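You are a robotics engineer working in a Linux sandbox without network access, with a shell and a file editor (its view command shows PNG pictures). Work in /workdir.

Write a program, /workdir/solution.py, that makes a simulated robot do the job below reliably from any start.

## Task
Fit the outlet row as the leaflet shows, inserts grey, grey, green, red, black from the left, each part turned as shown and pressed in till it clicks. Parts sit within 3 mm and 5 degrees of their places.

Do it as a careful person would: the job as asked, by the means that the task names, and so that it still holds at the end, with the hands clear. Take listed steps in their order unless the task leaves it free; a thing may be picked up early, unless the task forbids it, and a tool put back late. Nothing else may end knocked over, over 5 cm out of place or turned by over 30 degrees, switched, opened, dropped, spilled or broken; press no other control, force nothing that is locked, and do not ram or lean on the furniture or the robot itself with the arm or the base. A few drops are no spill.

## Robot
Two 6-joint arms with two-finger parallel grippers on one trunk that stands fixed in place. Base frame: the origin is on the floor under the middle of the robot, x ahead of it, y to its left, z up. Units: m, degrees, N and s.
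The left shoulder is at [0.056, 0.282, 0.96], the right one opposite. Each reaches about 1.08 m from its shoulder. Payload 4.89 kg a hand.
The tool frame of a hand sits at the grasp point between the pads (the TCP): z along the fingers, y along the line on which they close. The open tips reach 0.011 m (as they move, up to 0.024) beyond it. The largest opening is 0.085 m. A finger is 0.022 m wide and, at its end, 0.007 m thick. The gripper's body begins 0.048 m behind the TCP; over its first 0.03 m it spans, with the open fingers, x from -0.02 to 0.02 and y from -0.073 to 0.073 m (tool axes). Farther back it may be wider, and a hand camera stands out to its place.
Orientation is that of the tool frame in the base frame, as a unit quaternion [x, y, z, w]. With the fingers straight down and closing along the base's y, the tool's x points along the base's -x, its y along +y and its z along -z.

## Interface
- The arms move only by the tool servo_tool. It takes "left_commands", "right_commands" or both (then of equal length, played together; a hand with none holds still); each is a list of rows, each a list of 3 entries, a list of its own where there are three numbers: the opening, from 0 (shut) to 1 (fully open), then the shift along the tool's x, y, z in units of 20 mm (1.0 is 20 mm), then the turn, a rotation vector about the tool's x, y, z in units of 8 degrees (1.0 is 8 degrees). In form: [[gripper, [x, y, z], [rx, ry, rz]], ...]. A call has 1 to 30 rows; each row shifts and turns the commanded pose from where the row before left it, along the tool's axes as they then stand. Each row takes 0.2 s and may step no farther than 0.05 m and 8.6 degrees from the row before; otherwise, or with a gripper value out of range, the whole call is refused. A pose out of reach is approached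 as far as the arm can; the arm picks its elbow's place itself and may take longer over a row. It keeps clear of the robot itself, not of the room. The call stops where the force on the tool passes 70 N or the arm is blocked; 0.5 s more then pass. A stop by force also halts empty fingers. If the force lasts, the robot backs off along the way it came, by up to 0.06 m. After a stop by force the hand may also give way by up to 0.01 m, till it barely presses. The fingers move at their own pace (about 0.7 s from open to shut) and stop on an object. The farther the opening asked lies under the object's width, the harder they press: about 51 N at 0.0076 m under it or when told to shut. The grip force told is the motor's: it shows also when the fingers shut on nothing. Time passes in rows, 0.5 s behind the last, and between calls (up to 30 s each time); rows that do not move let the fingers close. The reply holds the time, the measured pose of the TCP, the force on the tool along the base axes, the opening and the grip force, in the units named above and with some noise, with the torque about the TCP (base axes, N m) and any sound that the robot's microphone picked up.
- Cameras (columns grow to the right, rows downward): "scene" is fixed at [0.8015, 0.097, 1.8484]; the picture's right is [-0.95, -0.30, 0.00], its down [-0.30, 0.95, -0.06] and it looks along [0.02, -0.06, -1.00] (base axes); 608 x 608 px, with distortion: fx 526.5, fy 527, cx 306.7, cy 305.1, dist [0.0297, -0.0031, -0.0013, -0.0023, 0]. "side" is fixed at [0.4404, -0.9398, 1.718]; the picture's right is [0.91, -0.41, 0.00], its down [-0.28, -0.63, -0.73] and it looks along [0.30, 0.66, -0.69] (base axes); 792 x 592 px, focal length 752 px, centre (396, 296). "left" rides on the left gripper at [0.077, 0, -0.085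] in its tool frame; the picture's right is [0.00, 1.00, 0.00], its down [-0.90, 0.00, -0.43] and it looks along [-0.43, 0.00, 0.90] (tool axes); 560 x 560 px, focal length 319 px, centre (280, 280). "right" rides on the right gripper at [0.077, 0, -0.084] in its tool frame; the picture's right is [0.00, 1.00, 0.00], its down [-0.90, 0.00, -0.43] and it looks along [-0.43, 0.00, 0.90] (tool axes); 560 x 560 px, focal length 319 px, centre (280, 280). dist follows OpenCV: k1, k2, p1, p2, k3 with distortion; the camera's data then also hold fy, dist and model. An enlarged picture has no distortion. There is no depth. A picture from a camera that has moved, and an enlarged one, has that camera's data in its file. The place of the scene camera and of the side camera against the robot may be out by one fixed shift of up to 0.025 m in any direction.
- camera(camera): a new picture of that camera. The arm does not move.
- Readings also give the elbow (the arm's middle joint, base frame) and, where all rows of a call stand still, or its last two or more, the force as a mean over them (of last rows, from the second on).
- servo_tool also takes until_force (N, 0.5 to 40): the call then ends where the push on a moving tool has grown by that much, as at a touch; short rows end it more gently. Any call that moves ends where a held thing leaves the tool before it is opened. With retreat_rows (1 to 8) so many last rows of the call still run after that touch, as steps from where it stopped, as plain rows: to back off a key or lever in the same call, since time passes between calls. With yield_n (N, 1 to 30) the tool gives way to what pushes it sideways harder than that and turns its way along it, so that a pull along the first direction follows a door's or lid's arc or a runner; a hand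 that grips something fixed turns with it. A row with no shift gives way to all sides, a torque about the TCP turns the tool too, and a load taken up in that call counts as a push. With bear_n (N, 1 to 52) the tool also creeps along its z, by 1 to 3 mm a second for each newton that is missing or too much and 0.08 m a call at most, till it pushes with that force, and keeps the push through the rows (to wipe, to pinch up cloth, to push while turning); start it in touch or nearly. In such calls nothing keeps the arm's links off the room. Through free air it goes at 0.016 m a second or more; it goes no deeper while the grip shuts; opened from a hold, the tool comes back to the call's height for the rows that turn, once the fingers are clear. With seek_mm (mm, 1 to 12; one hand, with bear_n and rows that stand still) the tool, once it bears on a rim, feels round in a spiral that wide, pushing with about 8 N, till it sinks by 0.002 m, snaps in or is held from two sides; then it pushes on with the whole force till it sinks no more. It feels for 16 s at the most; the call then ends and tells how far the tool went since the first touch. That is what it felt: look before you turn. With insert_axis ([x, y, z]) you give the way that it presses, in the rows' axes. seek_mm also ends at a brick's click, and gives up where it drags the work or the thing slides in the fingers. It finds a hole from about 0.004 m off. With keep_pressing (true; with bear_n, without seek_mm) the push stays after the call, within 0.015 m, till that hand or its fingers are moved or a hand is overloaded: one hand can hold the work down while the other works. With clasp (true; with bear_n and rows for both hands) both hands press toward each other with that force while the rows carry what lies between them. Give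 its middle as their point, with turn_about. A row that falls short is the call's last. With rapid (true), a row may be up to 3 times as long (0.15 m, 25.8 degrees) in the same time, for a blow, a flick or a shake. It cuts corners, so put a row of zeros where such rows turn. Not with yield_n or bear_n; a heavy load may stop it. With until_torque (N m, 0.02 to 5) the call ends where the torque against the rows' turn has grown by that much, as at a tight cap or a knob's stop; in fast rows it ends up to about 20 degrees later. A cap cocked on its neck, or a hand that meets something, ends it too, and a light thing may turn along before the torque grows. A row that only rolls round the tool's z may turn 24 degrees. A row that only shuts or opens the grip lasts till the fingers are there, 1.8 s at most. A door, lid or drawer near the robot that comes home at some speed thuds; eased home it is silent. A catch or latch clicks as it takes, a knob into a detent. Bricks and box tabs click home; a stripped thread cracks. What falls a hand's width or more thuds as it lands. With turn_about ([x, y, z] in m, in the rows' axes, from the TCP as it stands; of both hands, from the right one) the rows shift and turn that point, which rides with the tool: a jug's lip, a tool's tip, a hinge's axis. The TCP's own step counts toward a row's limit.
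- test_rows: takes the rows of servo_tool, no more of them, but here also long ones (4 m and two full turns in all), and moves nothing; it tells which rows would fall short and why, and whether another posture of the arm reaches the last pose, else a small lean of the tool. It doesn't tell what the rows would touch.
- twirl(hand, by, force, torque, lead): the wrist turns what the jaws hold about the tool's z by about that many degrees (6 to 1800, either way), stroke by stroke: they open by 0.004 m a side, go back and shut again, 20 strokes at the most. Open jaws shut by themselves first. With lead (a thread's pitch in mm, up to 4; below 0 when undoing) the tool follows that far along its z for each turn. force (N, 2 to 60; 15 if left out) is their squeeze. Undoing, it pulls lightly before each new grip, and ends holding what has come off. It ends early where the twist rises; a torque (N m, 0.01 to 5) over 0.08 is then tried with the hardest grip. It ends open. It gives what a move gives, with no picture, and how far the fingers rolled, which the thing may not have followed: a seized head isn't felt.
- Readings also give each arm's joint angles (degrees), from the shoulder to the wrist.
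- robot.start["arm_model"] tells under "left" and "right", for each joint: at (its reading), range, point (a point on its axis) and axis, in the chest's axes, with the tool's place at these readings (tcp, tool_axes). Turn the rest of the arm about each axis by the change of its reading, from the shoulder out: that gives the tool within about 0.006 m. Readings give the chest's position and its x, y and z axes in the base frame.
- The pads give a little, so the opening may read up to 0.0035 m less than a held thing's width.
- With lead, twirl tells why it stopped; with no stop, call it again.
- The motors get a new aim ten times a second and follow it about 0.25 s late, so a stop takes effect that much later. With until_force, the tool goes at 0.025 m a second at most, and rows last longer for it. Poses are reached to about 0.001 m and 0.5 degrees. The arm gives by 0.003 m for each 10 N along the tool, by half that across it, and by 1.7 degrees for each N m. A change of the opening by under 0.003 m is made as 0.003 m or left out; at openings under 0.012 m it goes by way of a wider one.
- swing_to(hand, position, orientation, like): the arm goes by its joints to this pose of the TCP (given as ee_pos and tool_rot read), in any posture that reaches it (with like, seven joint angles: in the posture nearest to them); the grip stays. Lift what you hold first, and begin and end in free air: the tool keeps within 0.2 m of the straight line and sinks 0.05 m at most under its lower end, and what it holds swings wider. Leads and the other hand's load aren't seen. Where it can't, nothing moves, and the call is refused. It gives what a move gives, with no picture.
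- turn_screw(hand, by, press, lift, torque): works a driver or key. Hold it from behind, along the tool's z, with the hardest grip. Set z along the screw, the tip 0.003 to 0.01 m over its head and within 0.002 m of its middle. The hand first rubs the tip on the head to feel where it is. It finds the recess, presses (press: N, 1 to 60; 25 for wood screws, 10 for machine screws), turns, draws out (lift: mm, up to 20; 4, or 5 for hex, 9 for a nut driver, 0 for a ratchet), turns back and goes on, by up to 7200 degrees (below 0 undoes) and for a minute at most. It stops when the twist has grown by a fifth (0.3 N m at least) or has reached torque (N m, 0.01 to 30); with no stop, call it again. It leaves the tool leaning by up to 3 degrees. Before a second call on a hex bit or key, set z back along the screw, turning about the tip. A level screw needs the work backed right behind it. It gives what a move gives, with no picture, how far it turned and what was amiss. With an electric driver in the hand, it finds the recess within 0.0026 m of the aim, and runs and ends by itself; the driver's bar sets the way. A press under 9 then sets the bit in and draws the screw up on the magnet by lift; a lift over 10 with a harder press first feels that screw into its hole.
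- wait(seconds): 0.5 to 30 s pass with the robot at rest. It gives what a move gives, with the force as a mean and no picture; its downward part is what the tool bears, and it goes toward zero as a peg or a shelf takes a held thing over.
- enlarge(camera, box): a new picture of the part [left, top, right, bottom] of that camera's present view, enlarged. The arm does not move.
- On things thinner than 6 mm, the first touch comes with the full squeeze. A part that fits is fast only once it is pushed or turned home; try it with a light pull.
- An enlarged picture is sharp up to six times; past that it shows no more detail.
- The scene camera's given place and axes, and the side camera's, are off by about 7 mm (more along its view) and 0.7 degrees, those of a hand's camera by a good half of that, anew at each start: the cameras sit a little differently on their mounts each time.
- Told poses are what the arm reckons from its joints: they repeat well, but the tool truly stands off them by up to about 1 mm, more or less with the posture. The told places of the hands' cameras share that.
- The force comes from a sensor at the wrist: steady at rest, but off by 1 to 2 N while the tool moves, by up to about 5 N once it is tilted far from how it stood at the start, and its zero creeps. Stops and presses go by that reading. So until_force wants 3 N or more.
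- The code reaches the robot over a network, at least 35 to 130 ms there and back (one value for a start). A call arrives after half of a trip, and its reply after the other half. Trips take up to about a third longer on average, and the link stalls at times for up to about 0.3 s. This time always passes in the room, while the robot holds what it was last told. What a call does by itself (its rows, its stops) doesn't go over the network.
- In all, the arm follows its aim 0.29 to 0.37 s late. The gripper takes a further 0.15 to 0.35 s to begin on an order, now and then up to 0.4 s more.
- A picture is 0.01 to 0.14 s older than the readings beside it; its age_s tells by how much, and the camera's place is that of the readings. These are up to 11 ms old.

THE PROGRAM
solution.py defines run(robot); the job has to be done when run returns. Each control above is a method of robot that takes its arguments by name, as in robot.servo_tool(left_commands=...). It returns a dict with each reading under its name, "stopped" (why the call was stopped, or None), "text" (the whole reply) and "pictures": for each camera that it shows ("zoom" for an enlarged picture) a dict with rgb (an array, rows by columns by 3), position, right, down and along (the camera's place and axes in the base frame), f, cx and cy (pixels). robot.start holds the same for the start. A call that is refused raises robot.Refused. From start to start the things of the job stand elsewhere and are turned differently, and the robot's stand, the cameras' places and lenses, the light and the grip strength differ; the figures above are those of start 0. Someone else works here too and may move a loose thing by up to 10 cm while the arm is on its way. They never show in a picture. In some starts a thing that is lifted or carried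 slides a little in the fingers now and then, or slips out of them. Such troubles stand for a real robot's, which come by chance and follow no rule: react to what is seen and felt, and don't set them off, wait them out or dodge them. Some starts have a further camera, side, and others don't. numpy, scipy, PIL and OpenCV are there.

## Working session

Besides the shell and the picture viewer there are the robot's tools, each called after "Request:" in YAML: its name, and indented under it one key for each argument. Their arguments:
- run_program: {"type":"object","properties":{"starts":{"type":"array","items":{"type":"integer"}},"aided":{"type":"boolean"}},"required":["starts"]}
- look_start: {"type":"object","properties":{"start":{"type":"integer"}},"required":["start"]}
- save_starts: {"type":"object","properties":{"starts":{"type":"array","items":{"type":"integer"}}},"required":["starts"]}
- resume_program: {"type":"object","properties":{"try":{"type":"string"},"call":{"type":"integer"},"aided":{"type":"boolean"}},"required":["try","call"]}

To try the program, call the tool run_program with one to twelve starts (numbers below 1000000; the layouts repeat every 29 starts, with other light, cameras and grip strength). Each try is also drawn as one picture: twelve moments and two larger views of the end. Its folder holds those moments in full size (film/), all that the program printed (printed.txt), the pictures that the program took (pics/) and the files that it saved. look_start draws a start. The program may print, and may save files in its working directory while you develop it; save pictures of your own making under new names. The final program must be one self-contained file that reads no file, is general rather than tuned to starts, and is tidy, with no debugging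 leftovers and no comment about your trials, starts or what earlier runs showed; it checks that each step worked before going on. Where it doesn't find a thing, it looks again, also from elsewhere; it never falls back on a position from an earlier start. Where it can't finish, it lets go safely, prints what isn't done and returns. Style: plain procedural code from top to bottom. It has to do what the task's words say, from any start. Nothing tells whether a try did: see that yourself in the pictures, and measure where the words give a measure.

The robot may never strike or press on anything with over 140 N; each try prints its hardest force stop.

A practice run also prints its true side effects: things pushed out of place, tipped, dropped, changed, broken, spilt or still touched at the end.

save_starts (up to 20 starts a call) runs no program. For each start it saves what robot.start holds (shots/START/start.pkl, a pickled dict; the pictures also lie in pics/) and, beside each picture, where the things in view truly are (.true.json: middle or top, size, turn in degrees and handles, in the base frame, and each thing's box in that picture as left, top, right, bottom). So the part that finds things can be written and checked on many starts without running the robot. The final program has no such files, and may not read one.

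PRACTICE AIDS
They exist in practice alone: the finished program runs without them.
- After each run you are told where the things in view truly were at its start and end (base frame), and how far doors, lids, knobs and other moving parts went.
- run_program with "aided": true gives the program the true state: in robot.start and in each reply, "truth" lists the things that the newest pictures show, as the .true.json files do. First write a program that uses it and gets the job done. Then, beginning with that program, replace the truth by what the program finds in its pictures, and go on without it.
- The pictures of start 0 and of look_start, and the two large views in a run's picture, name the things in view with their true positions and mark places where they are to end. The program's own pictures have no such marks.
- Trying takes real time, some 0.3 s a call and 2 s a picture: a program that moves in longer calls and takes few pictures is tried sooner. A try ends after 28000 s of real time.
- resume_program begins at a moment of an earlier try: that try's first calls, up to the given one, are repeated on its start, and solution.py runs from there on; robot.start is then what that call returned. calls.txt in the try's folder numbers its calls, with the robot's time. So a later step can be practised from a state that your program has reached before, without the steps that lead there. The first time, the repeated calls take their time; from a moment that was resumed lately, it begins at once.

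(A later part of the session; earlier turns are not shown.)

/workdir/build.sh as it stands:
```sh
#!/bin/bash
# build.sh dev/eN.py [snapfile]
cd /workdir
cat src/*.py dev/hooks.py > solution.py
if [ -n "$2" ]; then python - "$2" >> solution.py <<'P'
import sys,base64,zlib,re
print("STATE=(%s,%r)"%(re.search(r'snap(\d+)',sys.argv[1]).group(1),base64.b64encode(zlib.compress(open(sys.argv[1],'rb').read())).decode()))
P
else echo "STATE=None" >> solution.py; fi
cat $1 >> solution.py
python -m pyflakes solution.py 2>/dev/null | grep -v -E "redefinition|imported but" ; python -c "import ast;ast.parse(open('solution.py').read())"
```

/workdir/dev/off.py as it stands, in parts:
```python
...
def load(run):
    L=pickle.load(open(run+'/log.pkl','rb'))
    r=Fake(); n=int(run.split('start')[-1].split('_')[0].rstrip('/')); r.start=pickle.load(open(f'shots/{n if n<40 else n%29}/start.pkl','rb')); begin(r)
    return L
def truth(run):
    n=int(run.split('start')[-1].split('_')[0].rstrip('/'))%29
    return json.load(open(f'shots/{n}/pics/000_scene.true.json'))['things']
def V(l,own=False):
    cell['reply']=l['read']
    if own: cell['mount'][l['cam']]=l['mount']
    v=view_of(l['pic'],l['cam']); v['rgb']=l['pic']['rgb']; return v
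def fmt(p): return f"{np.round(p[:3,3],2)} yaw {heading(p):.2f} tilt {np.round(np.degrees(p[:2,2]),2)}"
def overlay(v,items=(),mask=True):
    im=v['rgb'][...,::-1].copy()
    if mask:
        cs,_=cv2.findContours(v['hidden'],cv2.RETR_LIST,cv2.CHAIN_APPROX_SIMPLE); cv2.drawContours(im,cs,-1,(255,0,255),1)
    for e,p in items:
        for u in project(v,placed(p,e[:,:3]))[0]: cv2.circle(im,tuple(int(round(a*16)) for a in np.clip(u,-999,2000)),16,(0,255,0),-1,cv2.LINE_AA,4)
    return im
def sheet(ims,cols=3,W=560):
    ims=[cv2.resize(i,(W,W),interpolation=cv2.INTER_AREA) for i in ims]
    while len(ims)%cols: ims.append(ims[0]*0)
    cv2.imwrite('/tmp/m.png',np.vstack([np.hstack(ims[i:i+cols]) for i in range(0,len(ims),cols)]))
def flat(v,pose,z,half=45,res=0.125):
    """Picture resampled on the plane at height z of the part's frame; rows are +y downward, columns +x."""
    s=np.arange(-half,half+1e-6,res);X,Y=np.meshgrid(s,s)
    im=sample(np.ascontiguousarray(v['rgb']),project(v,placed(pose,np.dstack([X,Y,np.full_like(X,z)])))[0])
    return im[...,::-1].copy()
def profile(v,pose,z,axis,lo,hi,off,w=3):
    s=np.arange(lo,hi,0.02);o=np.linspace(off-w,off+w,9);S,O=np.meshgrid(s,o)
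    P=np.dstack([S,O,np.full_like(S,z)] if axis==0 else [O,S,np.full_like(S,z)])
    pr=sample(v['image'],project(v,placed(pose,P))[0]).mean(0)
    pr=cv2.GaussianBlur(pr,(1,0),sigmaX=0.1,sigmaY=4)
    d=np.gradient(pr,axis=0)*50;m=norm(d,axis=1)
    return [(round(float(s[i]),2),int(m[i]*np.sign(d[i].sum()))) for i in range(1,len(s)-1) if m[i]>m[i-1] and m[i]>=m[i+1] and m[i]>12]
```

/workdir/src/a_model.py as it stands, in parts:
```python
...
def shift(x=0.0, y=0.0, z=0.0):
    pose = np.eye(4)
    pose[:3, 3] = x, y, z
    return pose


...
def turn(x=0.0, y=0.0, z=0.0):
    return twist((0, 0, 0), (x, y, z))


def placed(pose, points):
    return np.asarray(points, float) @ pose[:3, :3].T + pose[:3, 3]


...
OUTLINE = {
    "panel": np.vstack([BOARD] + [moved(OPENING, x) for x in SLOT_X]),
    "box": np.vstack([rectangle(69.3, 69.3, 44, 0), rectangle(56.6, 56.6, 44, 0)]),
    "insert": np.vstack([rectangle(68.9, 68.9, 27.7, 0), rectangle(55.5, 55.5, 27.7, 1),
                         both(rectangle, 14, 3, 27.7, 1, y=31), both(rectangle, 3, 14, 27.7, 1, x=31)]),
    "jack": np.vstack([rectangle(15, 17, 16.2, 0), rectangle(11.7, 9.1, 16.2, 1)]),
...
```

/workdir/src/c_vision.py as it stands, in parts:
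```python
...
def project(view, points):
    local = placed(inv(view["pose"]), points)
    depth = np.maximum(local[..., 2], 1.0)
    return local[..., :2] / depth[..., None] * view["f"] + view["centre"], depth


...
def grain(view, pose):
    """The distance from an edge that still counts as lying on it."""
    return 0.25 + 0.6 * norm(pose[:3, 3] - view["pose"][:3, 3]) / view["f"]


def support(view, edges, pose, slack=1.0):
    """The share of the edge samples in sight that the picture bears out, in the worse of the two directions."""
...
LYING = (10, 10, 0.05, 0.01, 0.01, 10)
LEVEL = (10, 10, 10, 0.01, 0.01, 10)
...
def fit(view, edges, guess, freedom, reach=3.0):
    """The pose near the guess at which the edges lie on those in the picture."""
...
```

View /tmp/m.png

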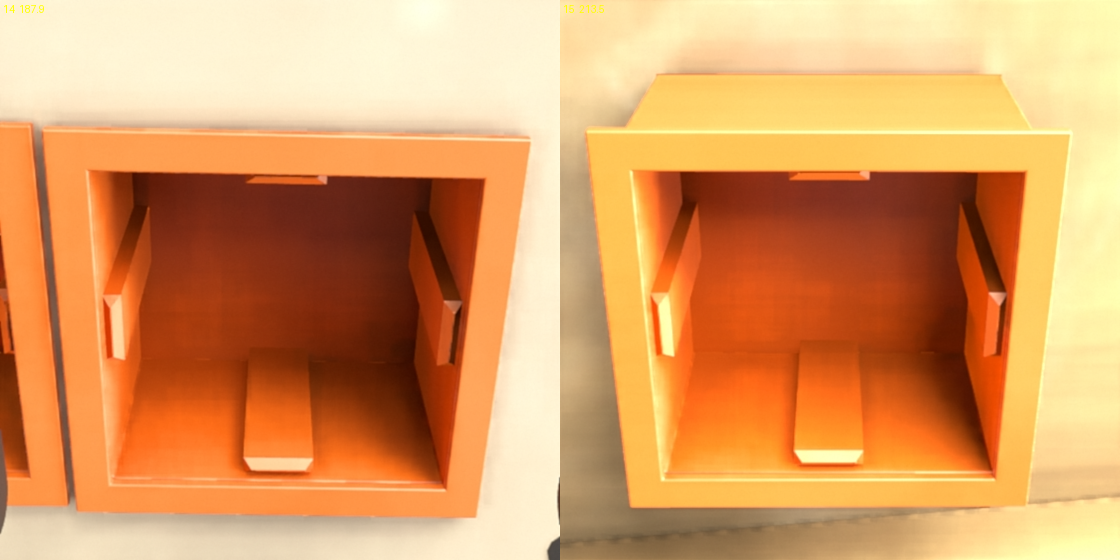

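```bash
cd /workdir && python - <<'P'
exec(open('dev/off.py').read())
L=load('runs/027_start1')
v=V(L[-1],True)
e=OUTLINE['box']
g=shift(687.8,-114,740)@turn(z=-96.4)
for dx in (-2,-1,0,1,2):
  for z in (739.5,740.5):
    p=fit(v,e,shift(dx,0,z-740)@g,LYING,1); print(dx,fmt(p),support(v,e,p,1.3))
p=fit(v,e,g,LEVEL,1); print(fmt(p),support(v,e,p,1.3),grain(v,p))
for ax in (0,1):
  for lo,hi in ((-40,-24),(24,40)):
    for off in (-15,15): print(ax,off,profile(v,p,44,ax,lo,hi,off))
sheet([overlay(v,[(e,p)]),flat(v,p,44,40)],2,800)
P
```

```text
-2 [ 687.2  -113.82  739.47] yaw -96.38 tilt [0. 0.] 0.6129032258064516
-2 [ 686.79 -114.08  740.59] yaw -96.42 tilt [-0.  0.] 0.45161290322580644
-1 [ 687.2  -113.82  739.47] yaw -96.39 tilt [0. 0.] 0.6290322580645161
-1 [ 686.79 -114.08  740.59] yaw -96.41 tilt [-0.  0.] 0.45161290322580644
0 [ 687.78 -113.88  739.51] yaw -96.39 tilt [ 0. -0.] 0.5645161290322581
0 [ 686.79 -114.08  740.59] yaw -96.41 tilt [-0.  0.] 0.45161290322580644
1 [ 687.78 -113.88  739.51] yaw -96.39 tilt [ 0. -0.] 0.5645161290322581
1 [ 686.79 -114.08  740.58] yaw -96.41 tilt [-0.  0.] 0.45161290322580644
2 [ 689.79 -114.11  739.51] yaw -96.39 tilt [-0.  0.] 0.06451612903225806
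2 [ 689.93 -114.45  740.55] yaw -96.47 tilt [0. 0.] 0.11290322580645161
[ 688.2  -114.26  738.27] yaw -96.39 tilt [-0.  0.] 0.6774193548387096 0.37132995028047616
0 -15 [(-35.2, 19), (-34.66, -185), (-28.94, -250), (-27.68, -25), (-26.26, -67), (-25.08, -41)]
0 15 [(-34.66, -144), (-28.98, -198), (-27.4, -25), (-25.32, -69)]
0 -15 [(24.98, 50), (26.2, 60), (27.14, 62), (28.3, 74), (28.84, -170), (34.68, -142)]
0 15 [(24.58, 19), (26.6, 61), (28.82, -150), (34.68, -208)]
1 -15 [(-35.18, 130), (-34.66, -225), (-28.84, -404)]
1 15 [(-35.2, 106), (-34.66, -184), (-28.84, -376)]
1 -15 [(26.6, 141), (27.28, -120), (28.18, 161), (28.88, -143), (34.7, -105), (36.48, 45)]
1 15 [(26.32, 36), (26.98, -29), (27.48, 35), (28.18, 92), (28.92, -107), (34.78, -181), (39.18, -32)]
```

View /tmp/m.png

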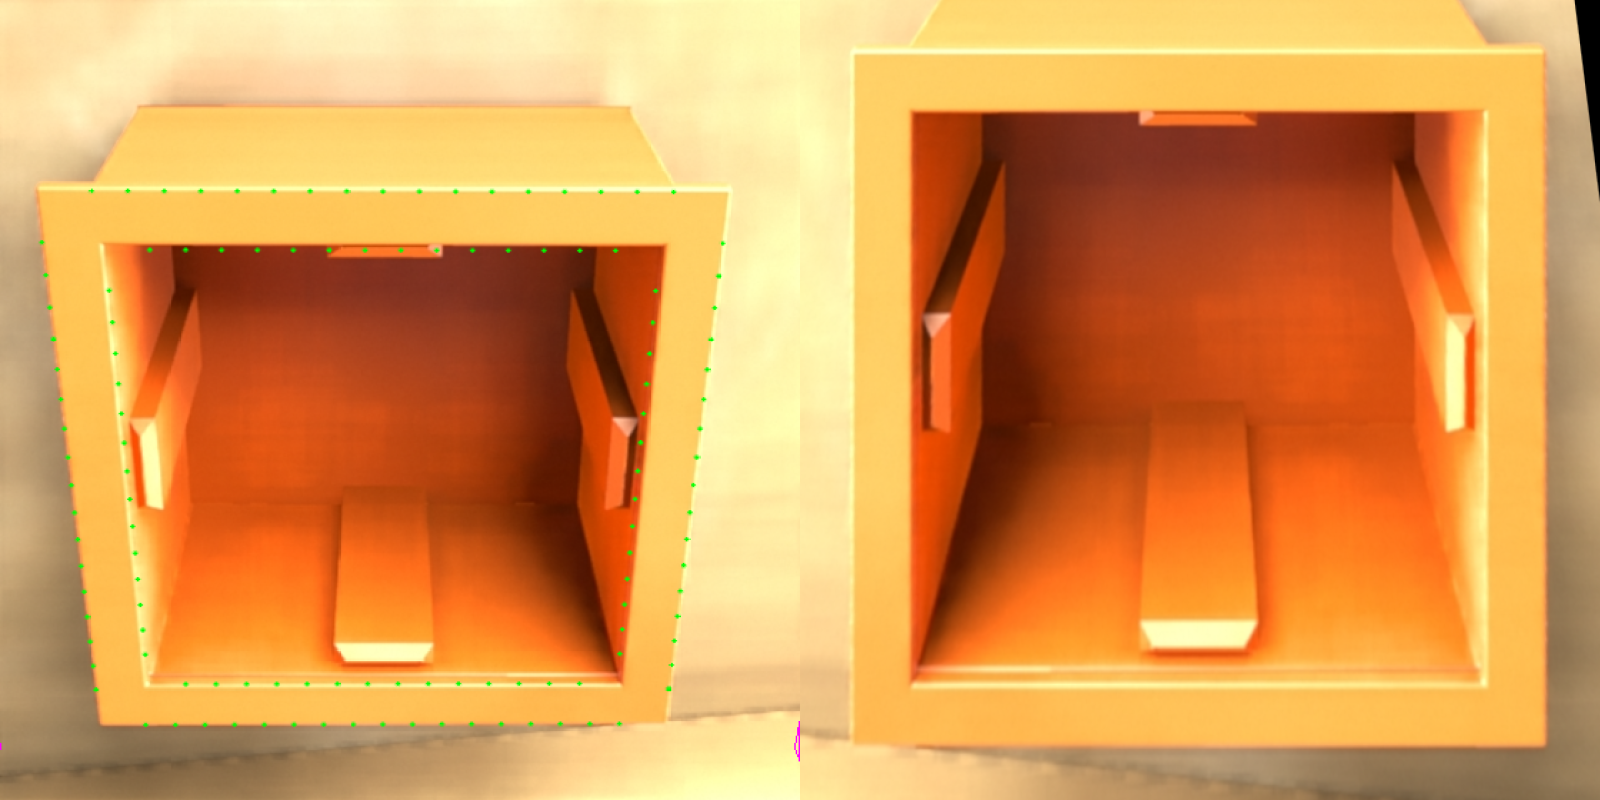

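```bash
cd /workdir && python - <<'P'
exec(open('dev/off.py').read())
import collections
H=collections.defaultdict(list)
for run in ('runs/008_start1','runs/008_start3','runs/008_start10','runs/011_start1','runs/014_start1','runs/027_start1'):
    L=load(run); T=[t for t in truth(run) if 'box' in t['name']]
    for l in L:
        if 'mount' not in l or l['tag']=='cal': continue
        v=V(l,True)
        if v['f']<340: continue
        for t in T:
            g=shift(t['centre'][0]*1000,t['centre'][1]*1000,740)@turn(z=t['yaw'])
            px,d=project(v,placed(g,(0,0,44)))
            if norm(px-v['centre'])>90: continue
            e=OUTLINE['box']; p=fit(v,e,g,LYING,2)
            if support(v,e,p,2)<0.6: continue
            row=[]
            for ax in (0,1):
                for name,(lo,hi) in (('in',(27.2,29.8)),('out',(33,36.2))):
                    a=profile(v,p,44,ax,lo,hi,14); b=profile(v,p,44,ax,-hi,-lo,14)
                    if a and b:
                        a=max(a,key=lambda x:abs(x[1]))[0]; b=max(b,key=lambda x:abs(x[1]))[0]
                        H[name].append(a-b); row.append(round(a-b,1))
            print(run[5:],l['cam'],round(float(d)),row,round(support(v,e,p,1.3),2),np.round(p[:2,3]-g[:2,3],1))
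for k in H: print(k,np.percentile(H[k],[10,25,50,75,90]))
P
```

```text
008_start1 left 304 [55.7, 70.5, 55.7, 70.3] 0.77 [0.3 1. ]
008_start3 right 316 [57.0, 69.4, 56.9, 69.0] 0.98 [-0.8  0. ]
in [55.672 55.69  56.29  56.9   56.936]
out [69.112 69.31  69.85  70.33  70.42 ]
```

```bash
cd /workdir && python - <<'P'
exec(open('dev/off.py').read())
import collections
H=collections.defaultdict(list)
for run in ('runs/008_start1','runs/008_start3','runs/008_start10','runs/011_start1','runs/014_start1','runs/027_start1'):
    L=load(run); T=[t for t in truth(run) if 'box' in t['name']]
    for l in L:
        if 'mount' not in l or l['tag']=='cal': continue
        v=V(l,True)
        if v['f']<340: continue
        for t in T:
            g=shift(t['centre'][0]*1000,t['centre'][1]*1000,740)@turn(z=t['yaw'])
            px,d=project(v,placed(g,(0,0,30)))
            if norm(px-v['rgb'].shape[0]/2)>90: continue
            e=OUTLINE['box']; p=fit(v,e,g,LYING,2)
            if support(v,e,p,2)<0.6: continue
            row=[]
            for ax in (0,1):
                for name,(lo,hi) in (('in',(27.2,29.8)),('out',(33,36.2))):
                    a=profile(v,p,44,ax,lo,hi,14); b=profile(v,p,44,ax,-hi,-lo,14)
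                    if a and b:
                        a=max(a,key=lambda x:abs(x[1]))[0]; b=max(b,key=lambda x:abs(x[1]))[0]
                        H[name].append(a-b); row.append(round(a-b,1))
            print(run[5:],l['cam'],round(float(d)),row,round(support(v,e,p,1.3),2),round(support(v,e,p,2),2),np.round(p[:2,3]-g[:2,3],1))
for k in H: print(k,np.percentile(H[k],[10,25,50,75,90]))
P
```

```text
008_start1 left 281 [56.9, 68.8, 57.0, 69.3] 1.0 1.0 [0.6 1.2]
008_start1 left 290 [57.4, 69.3, 56.7, 69.3] 0.98 1.0 [0.2 1.1]
008_start1 left 284 [57.5, 68.9, 56.8, 69.4] 0.98 0.98 [-0.2  1.5]
008_start1 left 387 [70.1] 0.93 0.96 [0.4 0.3]
008_start1 left 317 [55.7, 70.5, 55.7, 70.3] 0.77 0.95 [0.3 1. ]
008_start1 right 378 [57.3, 68.8, 56.7, 69.7] 0.77 0.98 [ 0. -1.]
008_start1 right 267 [56.8, 69.3, 56.2, 68.8] 0.98 1.0 [ 0.7 -0.3]
008_start1 right 327 [55.6, 70.2, 56.1, 70.4] 0.84 0.97 [ 0.  -0.8]
008_start3 left 301 [57.1, 69.3, 56.4, 69.3] 1.0 0.97 [0.1 0.3]
008_start3 left 296 [56.9, 69.3, 55.7, 69.3] 1.0 0.95 [0.1 0.7]
008_start3 left 290 [57.3, 69.6, 55.9, 69.3] 0.95 0.98 [0.5 0.5]
008_start3 left 296 [56.9, 69.3, 55.7, 69.3] 0.98 0.95 [0.1 0.7]
008_start3 left 386 [57.1, 69.4, 56.4, 69.2] 1.0 0.98 [-1.   0.3]
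008_start3 right 396 [57.2, 68.6, 69.2] 0.91 0.91 [-2.2 -0. ]
008_start3 right 296 [57.0, 69.4, 56.9, 69.3] 1.0 1.0 [-0.7  0.4]
008_start3 right 329 [57.0, 69.4, 56.9, 69.0] 0.98 1.0 [-0.8  0. ]
008_start10 left 287 [57.1, 69.0, 57.1, 69.2] 1.0 1.0 [0.4 0.7]
008_start10 left 294 [57.3, 70.7, 55.8, 69.3] 0.65 1.0 [0.2 1.5]
008_start10 left 279 [57.3, 69.6, 57.0, 69.2] 0.84 0.98 [1.  1.6]
008_start10 left 377 [56.9, 69.1, 56.6, 68.7] 1.0 1.0 [-0.   1.2]
008_start10 right 384 [57.1, 69.1, 56.7, 69.3] 1.0 1.0 [-0.4 -0.1]
011_start1 left 281 [57.0, 68.8, 57.1, 69.3] 1.0 1.0 [0.8 1.2]
011_start1 left 290 [57.4, 69.3, 56.8, 69.3] 0.98 1.0 [0.1 1. ]
011_start1 left 284 [57.5, 68.9, 56.9, 69.5] 1.0 0.98 [-0.5  1.3]
011_start1 left 387 [69.8] 0.89 0.93 [ 0.9 -0.3]
011_start1 right 379 [57.2, 68.8, 56.6, 69.6] 0.76 0.97 [-0.3 -1. ]
011_start1 left 158 [57.4, 69.1, 57.3, 68.8] 0.81 1.0 [0.4 1.3]
014_start1 left 158 [57.4, 69.2, 57.4, 68.9] 0.79 1.0 [0.4 1.1]
014_start1 left 158 [57.3, 68.6, 56.6, 68.7] 0.81 1.0 [0.2 1.4]
014_start1 right 159 [57.2, 68.6, 57.2, 68.8] 0.58 1.0 [-0.8  0. ]
014_start1 left 157 [57.4, 68.8, 57.3, 68.8] 0.81 1.0 [0.3 1.6]
014_start1 right 157 [57.2, 68.9, 56.5, 69.2] 0.89 1.0 [-0.2 -0.3]
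027_start1 left 157 [57.4, 68.8, 57.4, 68.8] 0.71 1.0 [0.6 1.5]
027_start1 left 159 [57.3, 69.2, 57.3, 68.7] 0.65 1.0 [0.2 1. ]
027_start1 left 159 [57.4, 68.8, 57.3, 68.8] 0.81 1.0 [0.3 1.4]
027_start1 right 158 [57.1, 68.5, 57.1, 68.6] 0.63 0.89 [-1.   0.2]
in [56.004 56.7   57.06  57.3   57.38 ]
out [68.74  68.805 69.21  69.335 69.732]
```

```bash
cd /workdir && sed -i 's/rectangle(69.3, 69.3, 44, 0), rectangle(56.6, 56.6, 44, 0)/rectangle(68.9, 68.9, 44, 0), rectangle(57.2, 57.2, 44, 0)/' src/a_model.py && sed -i "/put('box',None,0,/d;/put('box',None,-71,/d;/put('box',None,-142,/d" dev/e15.py && ./build.sh dev/e15.py runs/027_start1/snap149.pkl
```

```text
(no output)
```

Request:
resume_program:
  try: "027_start1"
  call: 149

```text
start 1: the program ran to its end; ended at 418 s after 146 calls; force stops 0; side effects: none; picture: runs/028_start1/film.png
truly, at the start (base frame, m): flush box middle [0.925, 0.272, 0.762], turned -86.0 degrees; flush box middle [0.678, 0.101, 0.762], turned -95.0 degrees; flush box middle [0.701, 0.003, 0.762], turned -97.0 degrees; flush box middle [0.688, -0.114, 0.762], turned -96.0 degrees; flush box middle [0.948, -0.258, 0.762], turned -70.0 degrees; power insert middle [0.723, 0.255, 0.758], turned -27.0 degrees; power insert middle [0.863, 0.371, 0.758], turned -98.0 degrees; charger insert middle [0.825, 0.28, 0.758], turned -94.0 degrees; aerial insert middle [0.966, 0.4, 0.761], turned 27.0 degrees; data insert middle [0.707, 0.422, 0.758], turned -87.0 degrees; network jack middle [0.671, -0.185, 0.748], turned -104.0 degrees; network jack middle [0.732, -0.22, 0.748], turned -108.0 degrees; five-way frame middle [0.939, -0.009, 0.746], turned -88.0 degrees; power cover middle [0.696, -0.416, 0.747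], turned -83.0 degrees; power cover middle [0.82, -0.248, 0.747], turned -14.0 degrees; charger cover middle [0.722, -0.282, 0.747], turned -87.0 degrees
truly, at the end (base frame, m): flush box middle [0.82, 0.142, 0.772], turned -90.0 degrees; flush box middle [0.82, 0.0, 0.772], turned -90.0 degrees; flush box middle [0.82, 0.071, 0.772], turned -90.0 degrees; flush box middle [0.82, -0.071, 0.772], turned -90.0 degrees; flush box middle [0.82, -0.142, 0.772], turned -90.0 degrees; power insert middle [0.82, 0.142, 0.786], turned -90.0 degrees; power insert middle [0.82, 0.071, 0.786], turned -90.0 degrees; charger insert middle [0.82, 0.0, 0.786], turned -91.0 degrees; aerial insert middle [0.966, 0.4, 0.761], turned 27.0 degrees; data insert middle [0.707, 0.422, 0.758], turned -87.0 degrees; network jack middle [0.671, -0.185, 0.748], turned -104.0 degrees; network jack middle [0.732, -0.22, 0.748], turned -108.0 degrees; five-way frame middle [0.939, -0.009, 0.746], turned -88.0 degrees; power cover middle [0.696, -0.416, 0.747], turned -83.0 degrees; power cover middle [0.82, -0.248, 0.747], turned -14.0 degrees; charger cover middle [0.722, -0.282, 0.747], turned -87.0 degrees
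```

```bash
cd /workdir && cut -c1-160 runs/028*/dbg.txt | grep -E "press|SNAP|TROUB|left over|lies|inspect|held|goal"
```

```text
  inspect right box None [687.8 -114.1 739.9] yaw -96.4 [0.98] []
  held [0.29 -0.04 -0.13] 0.95 free [0.3 0.2 -0.1 0.2 0.0 -0.2] 0.98
  goal [0.09 -0.03 -0.08] 0.13 level [-2.26 -3.73 12.87] 0.2
  left over 6.0 of 42.0
  lies [0.03 -0.07 1.46 -0.00 0.00 -0.24] 0.967741935483871
  press right 0 [-2.9 -3.1 -4.2] after -4.1 click
SNAP 179 ('box', None, 71)
  inspect right box None [947.8 -258.5 739.9] yaw -70.4 [1.] []
  held [0.35 0.04 -0.13] 0.92 free [0.3 -0.0 -0.4 -0.2 0.1 -0.1] 0.85
  goal [0.02 0.06 -0.10] 0.62 level [-1.82 -1.36 4.15] 0.76
  left over 37.9 of 42.0
  lies [-0.01 -0.47 1.36 -0.00 0.00 0.06] 1.0
  press right 0 [-2.7 -3.1 -4.2] after -3.8 click
SNAP 209 ('box', None, 142)
  inspect left insert grey [723.4 256.2 740.2] yaw -27.8 [0.85 1.  ] [0.85]
  held [-0.28 0.10 -0.19] 0.65 free [-0.2 0.0 -0.3 -0.7 -0.2 -0.3] 0.74
  goal [0.25 0.17 -0.01] 1.0 level [0.25 0.21 -0.13] 1.0
  left over 3.5 of 26.2
  lies [-0.17 -0.07 1.28 -0.00 -0.00 -0.29] 0.7604166666666666
  press left 0 [-5.2 -5.9 -7.0] after -6.5 click
SNAP 236 ('insert', 'grey', -142)
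  inspect left insert grey [863.5 371.4 740.0] yaw -98.5 [0.71 1.  ] [0.73]
  held [-0.86 -0.23 0.00] 0.74 free [-0.8 -0.7 0.4 -0.6 -0.1 0.0] 0.73
  goal [-0.21 0.27 0.03] 1.0 level [-0.15 0.14 0.47] 1.0
  left over 6.7 of 26.2
  lies [0.03 0.35 1.38 -0.00 -0.00 0.02] 0.6666666666666666
  press left 0 [-5.3 -5.7 -6.6] after -6.5 click
SNAP 264 ('insert', 'grey', -71)
  inspect left insert green [825.6 280.6 740.3] yaw -94.3 [0.94 1.  ] [0.95]
  held [-0.54 0.40 0.15] 0.77 free [-0.5 -0.0 0.3 -0.5 -0.2 0.2] 0.77
  goal [0.21 0.54 -0.09] 1.0 level [0.16 0.44 0.35] 1.0
  left over 6.1 of 26.2
  lies [0.11 0.61 1.39 -0.00 -0.00 -0.90] 0.7395833333333334
  press left 0 [1.3 1.1 0.9 -0.1] after 0.1 click
SNAP 295 ('insert', 'green', 0)
```

```bash
cd /workdir && python - <<'P'
import json,numpy as np
for n in range(29):
    T=json.load(open(f'shots/{n}/pics/000_scene.true.json'))['things']
    g=[np.array(t['centre'][:2])*1000 for t in T if 'power insert' in t['name']]
    j=[np.array(t['centre'][:2])*1000 for t in T if 'jack' in t['name']]
    s=f"{n} "
    if len(g)==2: s+=f"{g[0]} {g[1]} {'ok' if np.hypot(*(g[0]-(820,142)))<np.hypot(*(g[1]-(820,142))) else 'SWAP'}"
    if len(j)==2: s+=f"  {j[0]} {j[1]} {'ok' if j[0][1]>j[1][1] else 'SWAP'}"
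    print(s)
P
```

```text
0 [683. 214.] [818. 414.] ok  [ 727. -173.] [ 712. -225.] ok
1 [723. 255.] [863. 371.] ok  [ 671. -185.] [ 732. -220.] ok
2 [730. 252.] [835. 400.] ok  [ 811. -240.] [ 707. -164.] SWAP
3 [727. 280.] [814. 426.] ok  [826. -95.] [ 769. -288.] ok
4 [680. 261.] [816. 419.] ok  [ 711. -178.] [ 743. -251.] ok
5 [681. 245.] [850. 432.] ok  [ 792. -228.] [ 816. -150.] SWAP
6 [694. 216.] [819. 380.] ok  [821. -82.] [ 688. -217.] ok
7 [713. 207.] [818. 431.] ok  [ 729. -187.] [ 658. -205.] ok
8 [699. 232.] [813. 431.] ok  [ 714. -180.] [ 647. -159.] SWAP
9 [730. 265.] [788. 370.] ok  [ 712. -177.] [ 727. -245.] ok
10 [693. 261.] [836. 409.] ok  [ 647. -184.] [ 699. -203.] ok
11 [687. 233.] [840. 387.] ok  [ 842. -238.] [ 649. -233.] SWAP
12 [681. 212.] [869. 415.] ok  [ 686. -175.] [ 721. -185.] ok
13 [670. 235.] [785. 407.] ok  [ 720. -148.] [ 701. -204.] ok
14 [672. 202.] [852. 416.] ok  [ 676. -171.] [ 714. -228.] ok
15 [682. 291.] [814. 422.] ok  [ 666. -196.] [ 720. -231.] ok
16 [700. 240.] [887. 423.] ok  [ 823. -228.] [ 720. -225.] SWAP
17 [684. 271.] [857. 433.] ok  [ 773. -252.] [ 666. -173.] SWAP
18 [718. 223.] [866. 413.] ok  [ 701. -178.] [ 649. -184.] ok
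19 [710. 263.] [839. 394.] ok  [ 677. -192.] [ 715. -210.] ok
20 [688. 263.] [876. 421.] ok  [ 751. -234.] [ 833. -221.] SWAP
21 [700. 254.] [831. 422.] ok  [ 754. -241.] [ 764. -278.] ok
22 [714. 236.] [841. 372.] ok  [ 732. -171.] [ 700. -220.] ok
23 [671. 221.] [862. 406.] ok  [ 824. -133.] [ 707. -193.] ok
24 [718. 303.] [818. 374.] ok  [ 813. -132.] [ 708. -233.] ok
25 [696. 265.] [833. 383.] ok  [ 650. -163.] [ 714. -170.] ok
26 [689. 239.] [803. 436.] ok  [ 767. -237.] [ 711. -187.] SWAP
27 [681. 209.] [860. 413.] ok  [ 735. -122.] [ 641. -180.] ok
28 [722. 298.] [846. 381.] ok  [ 726. -191.] [ 647. -245.] ok
```

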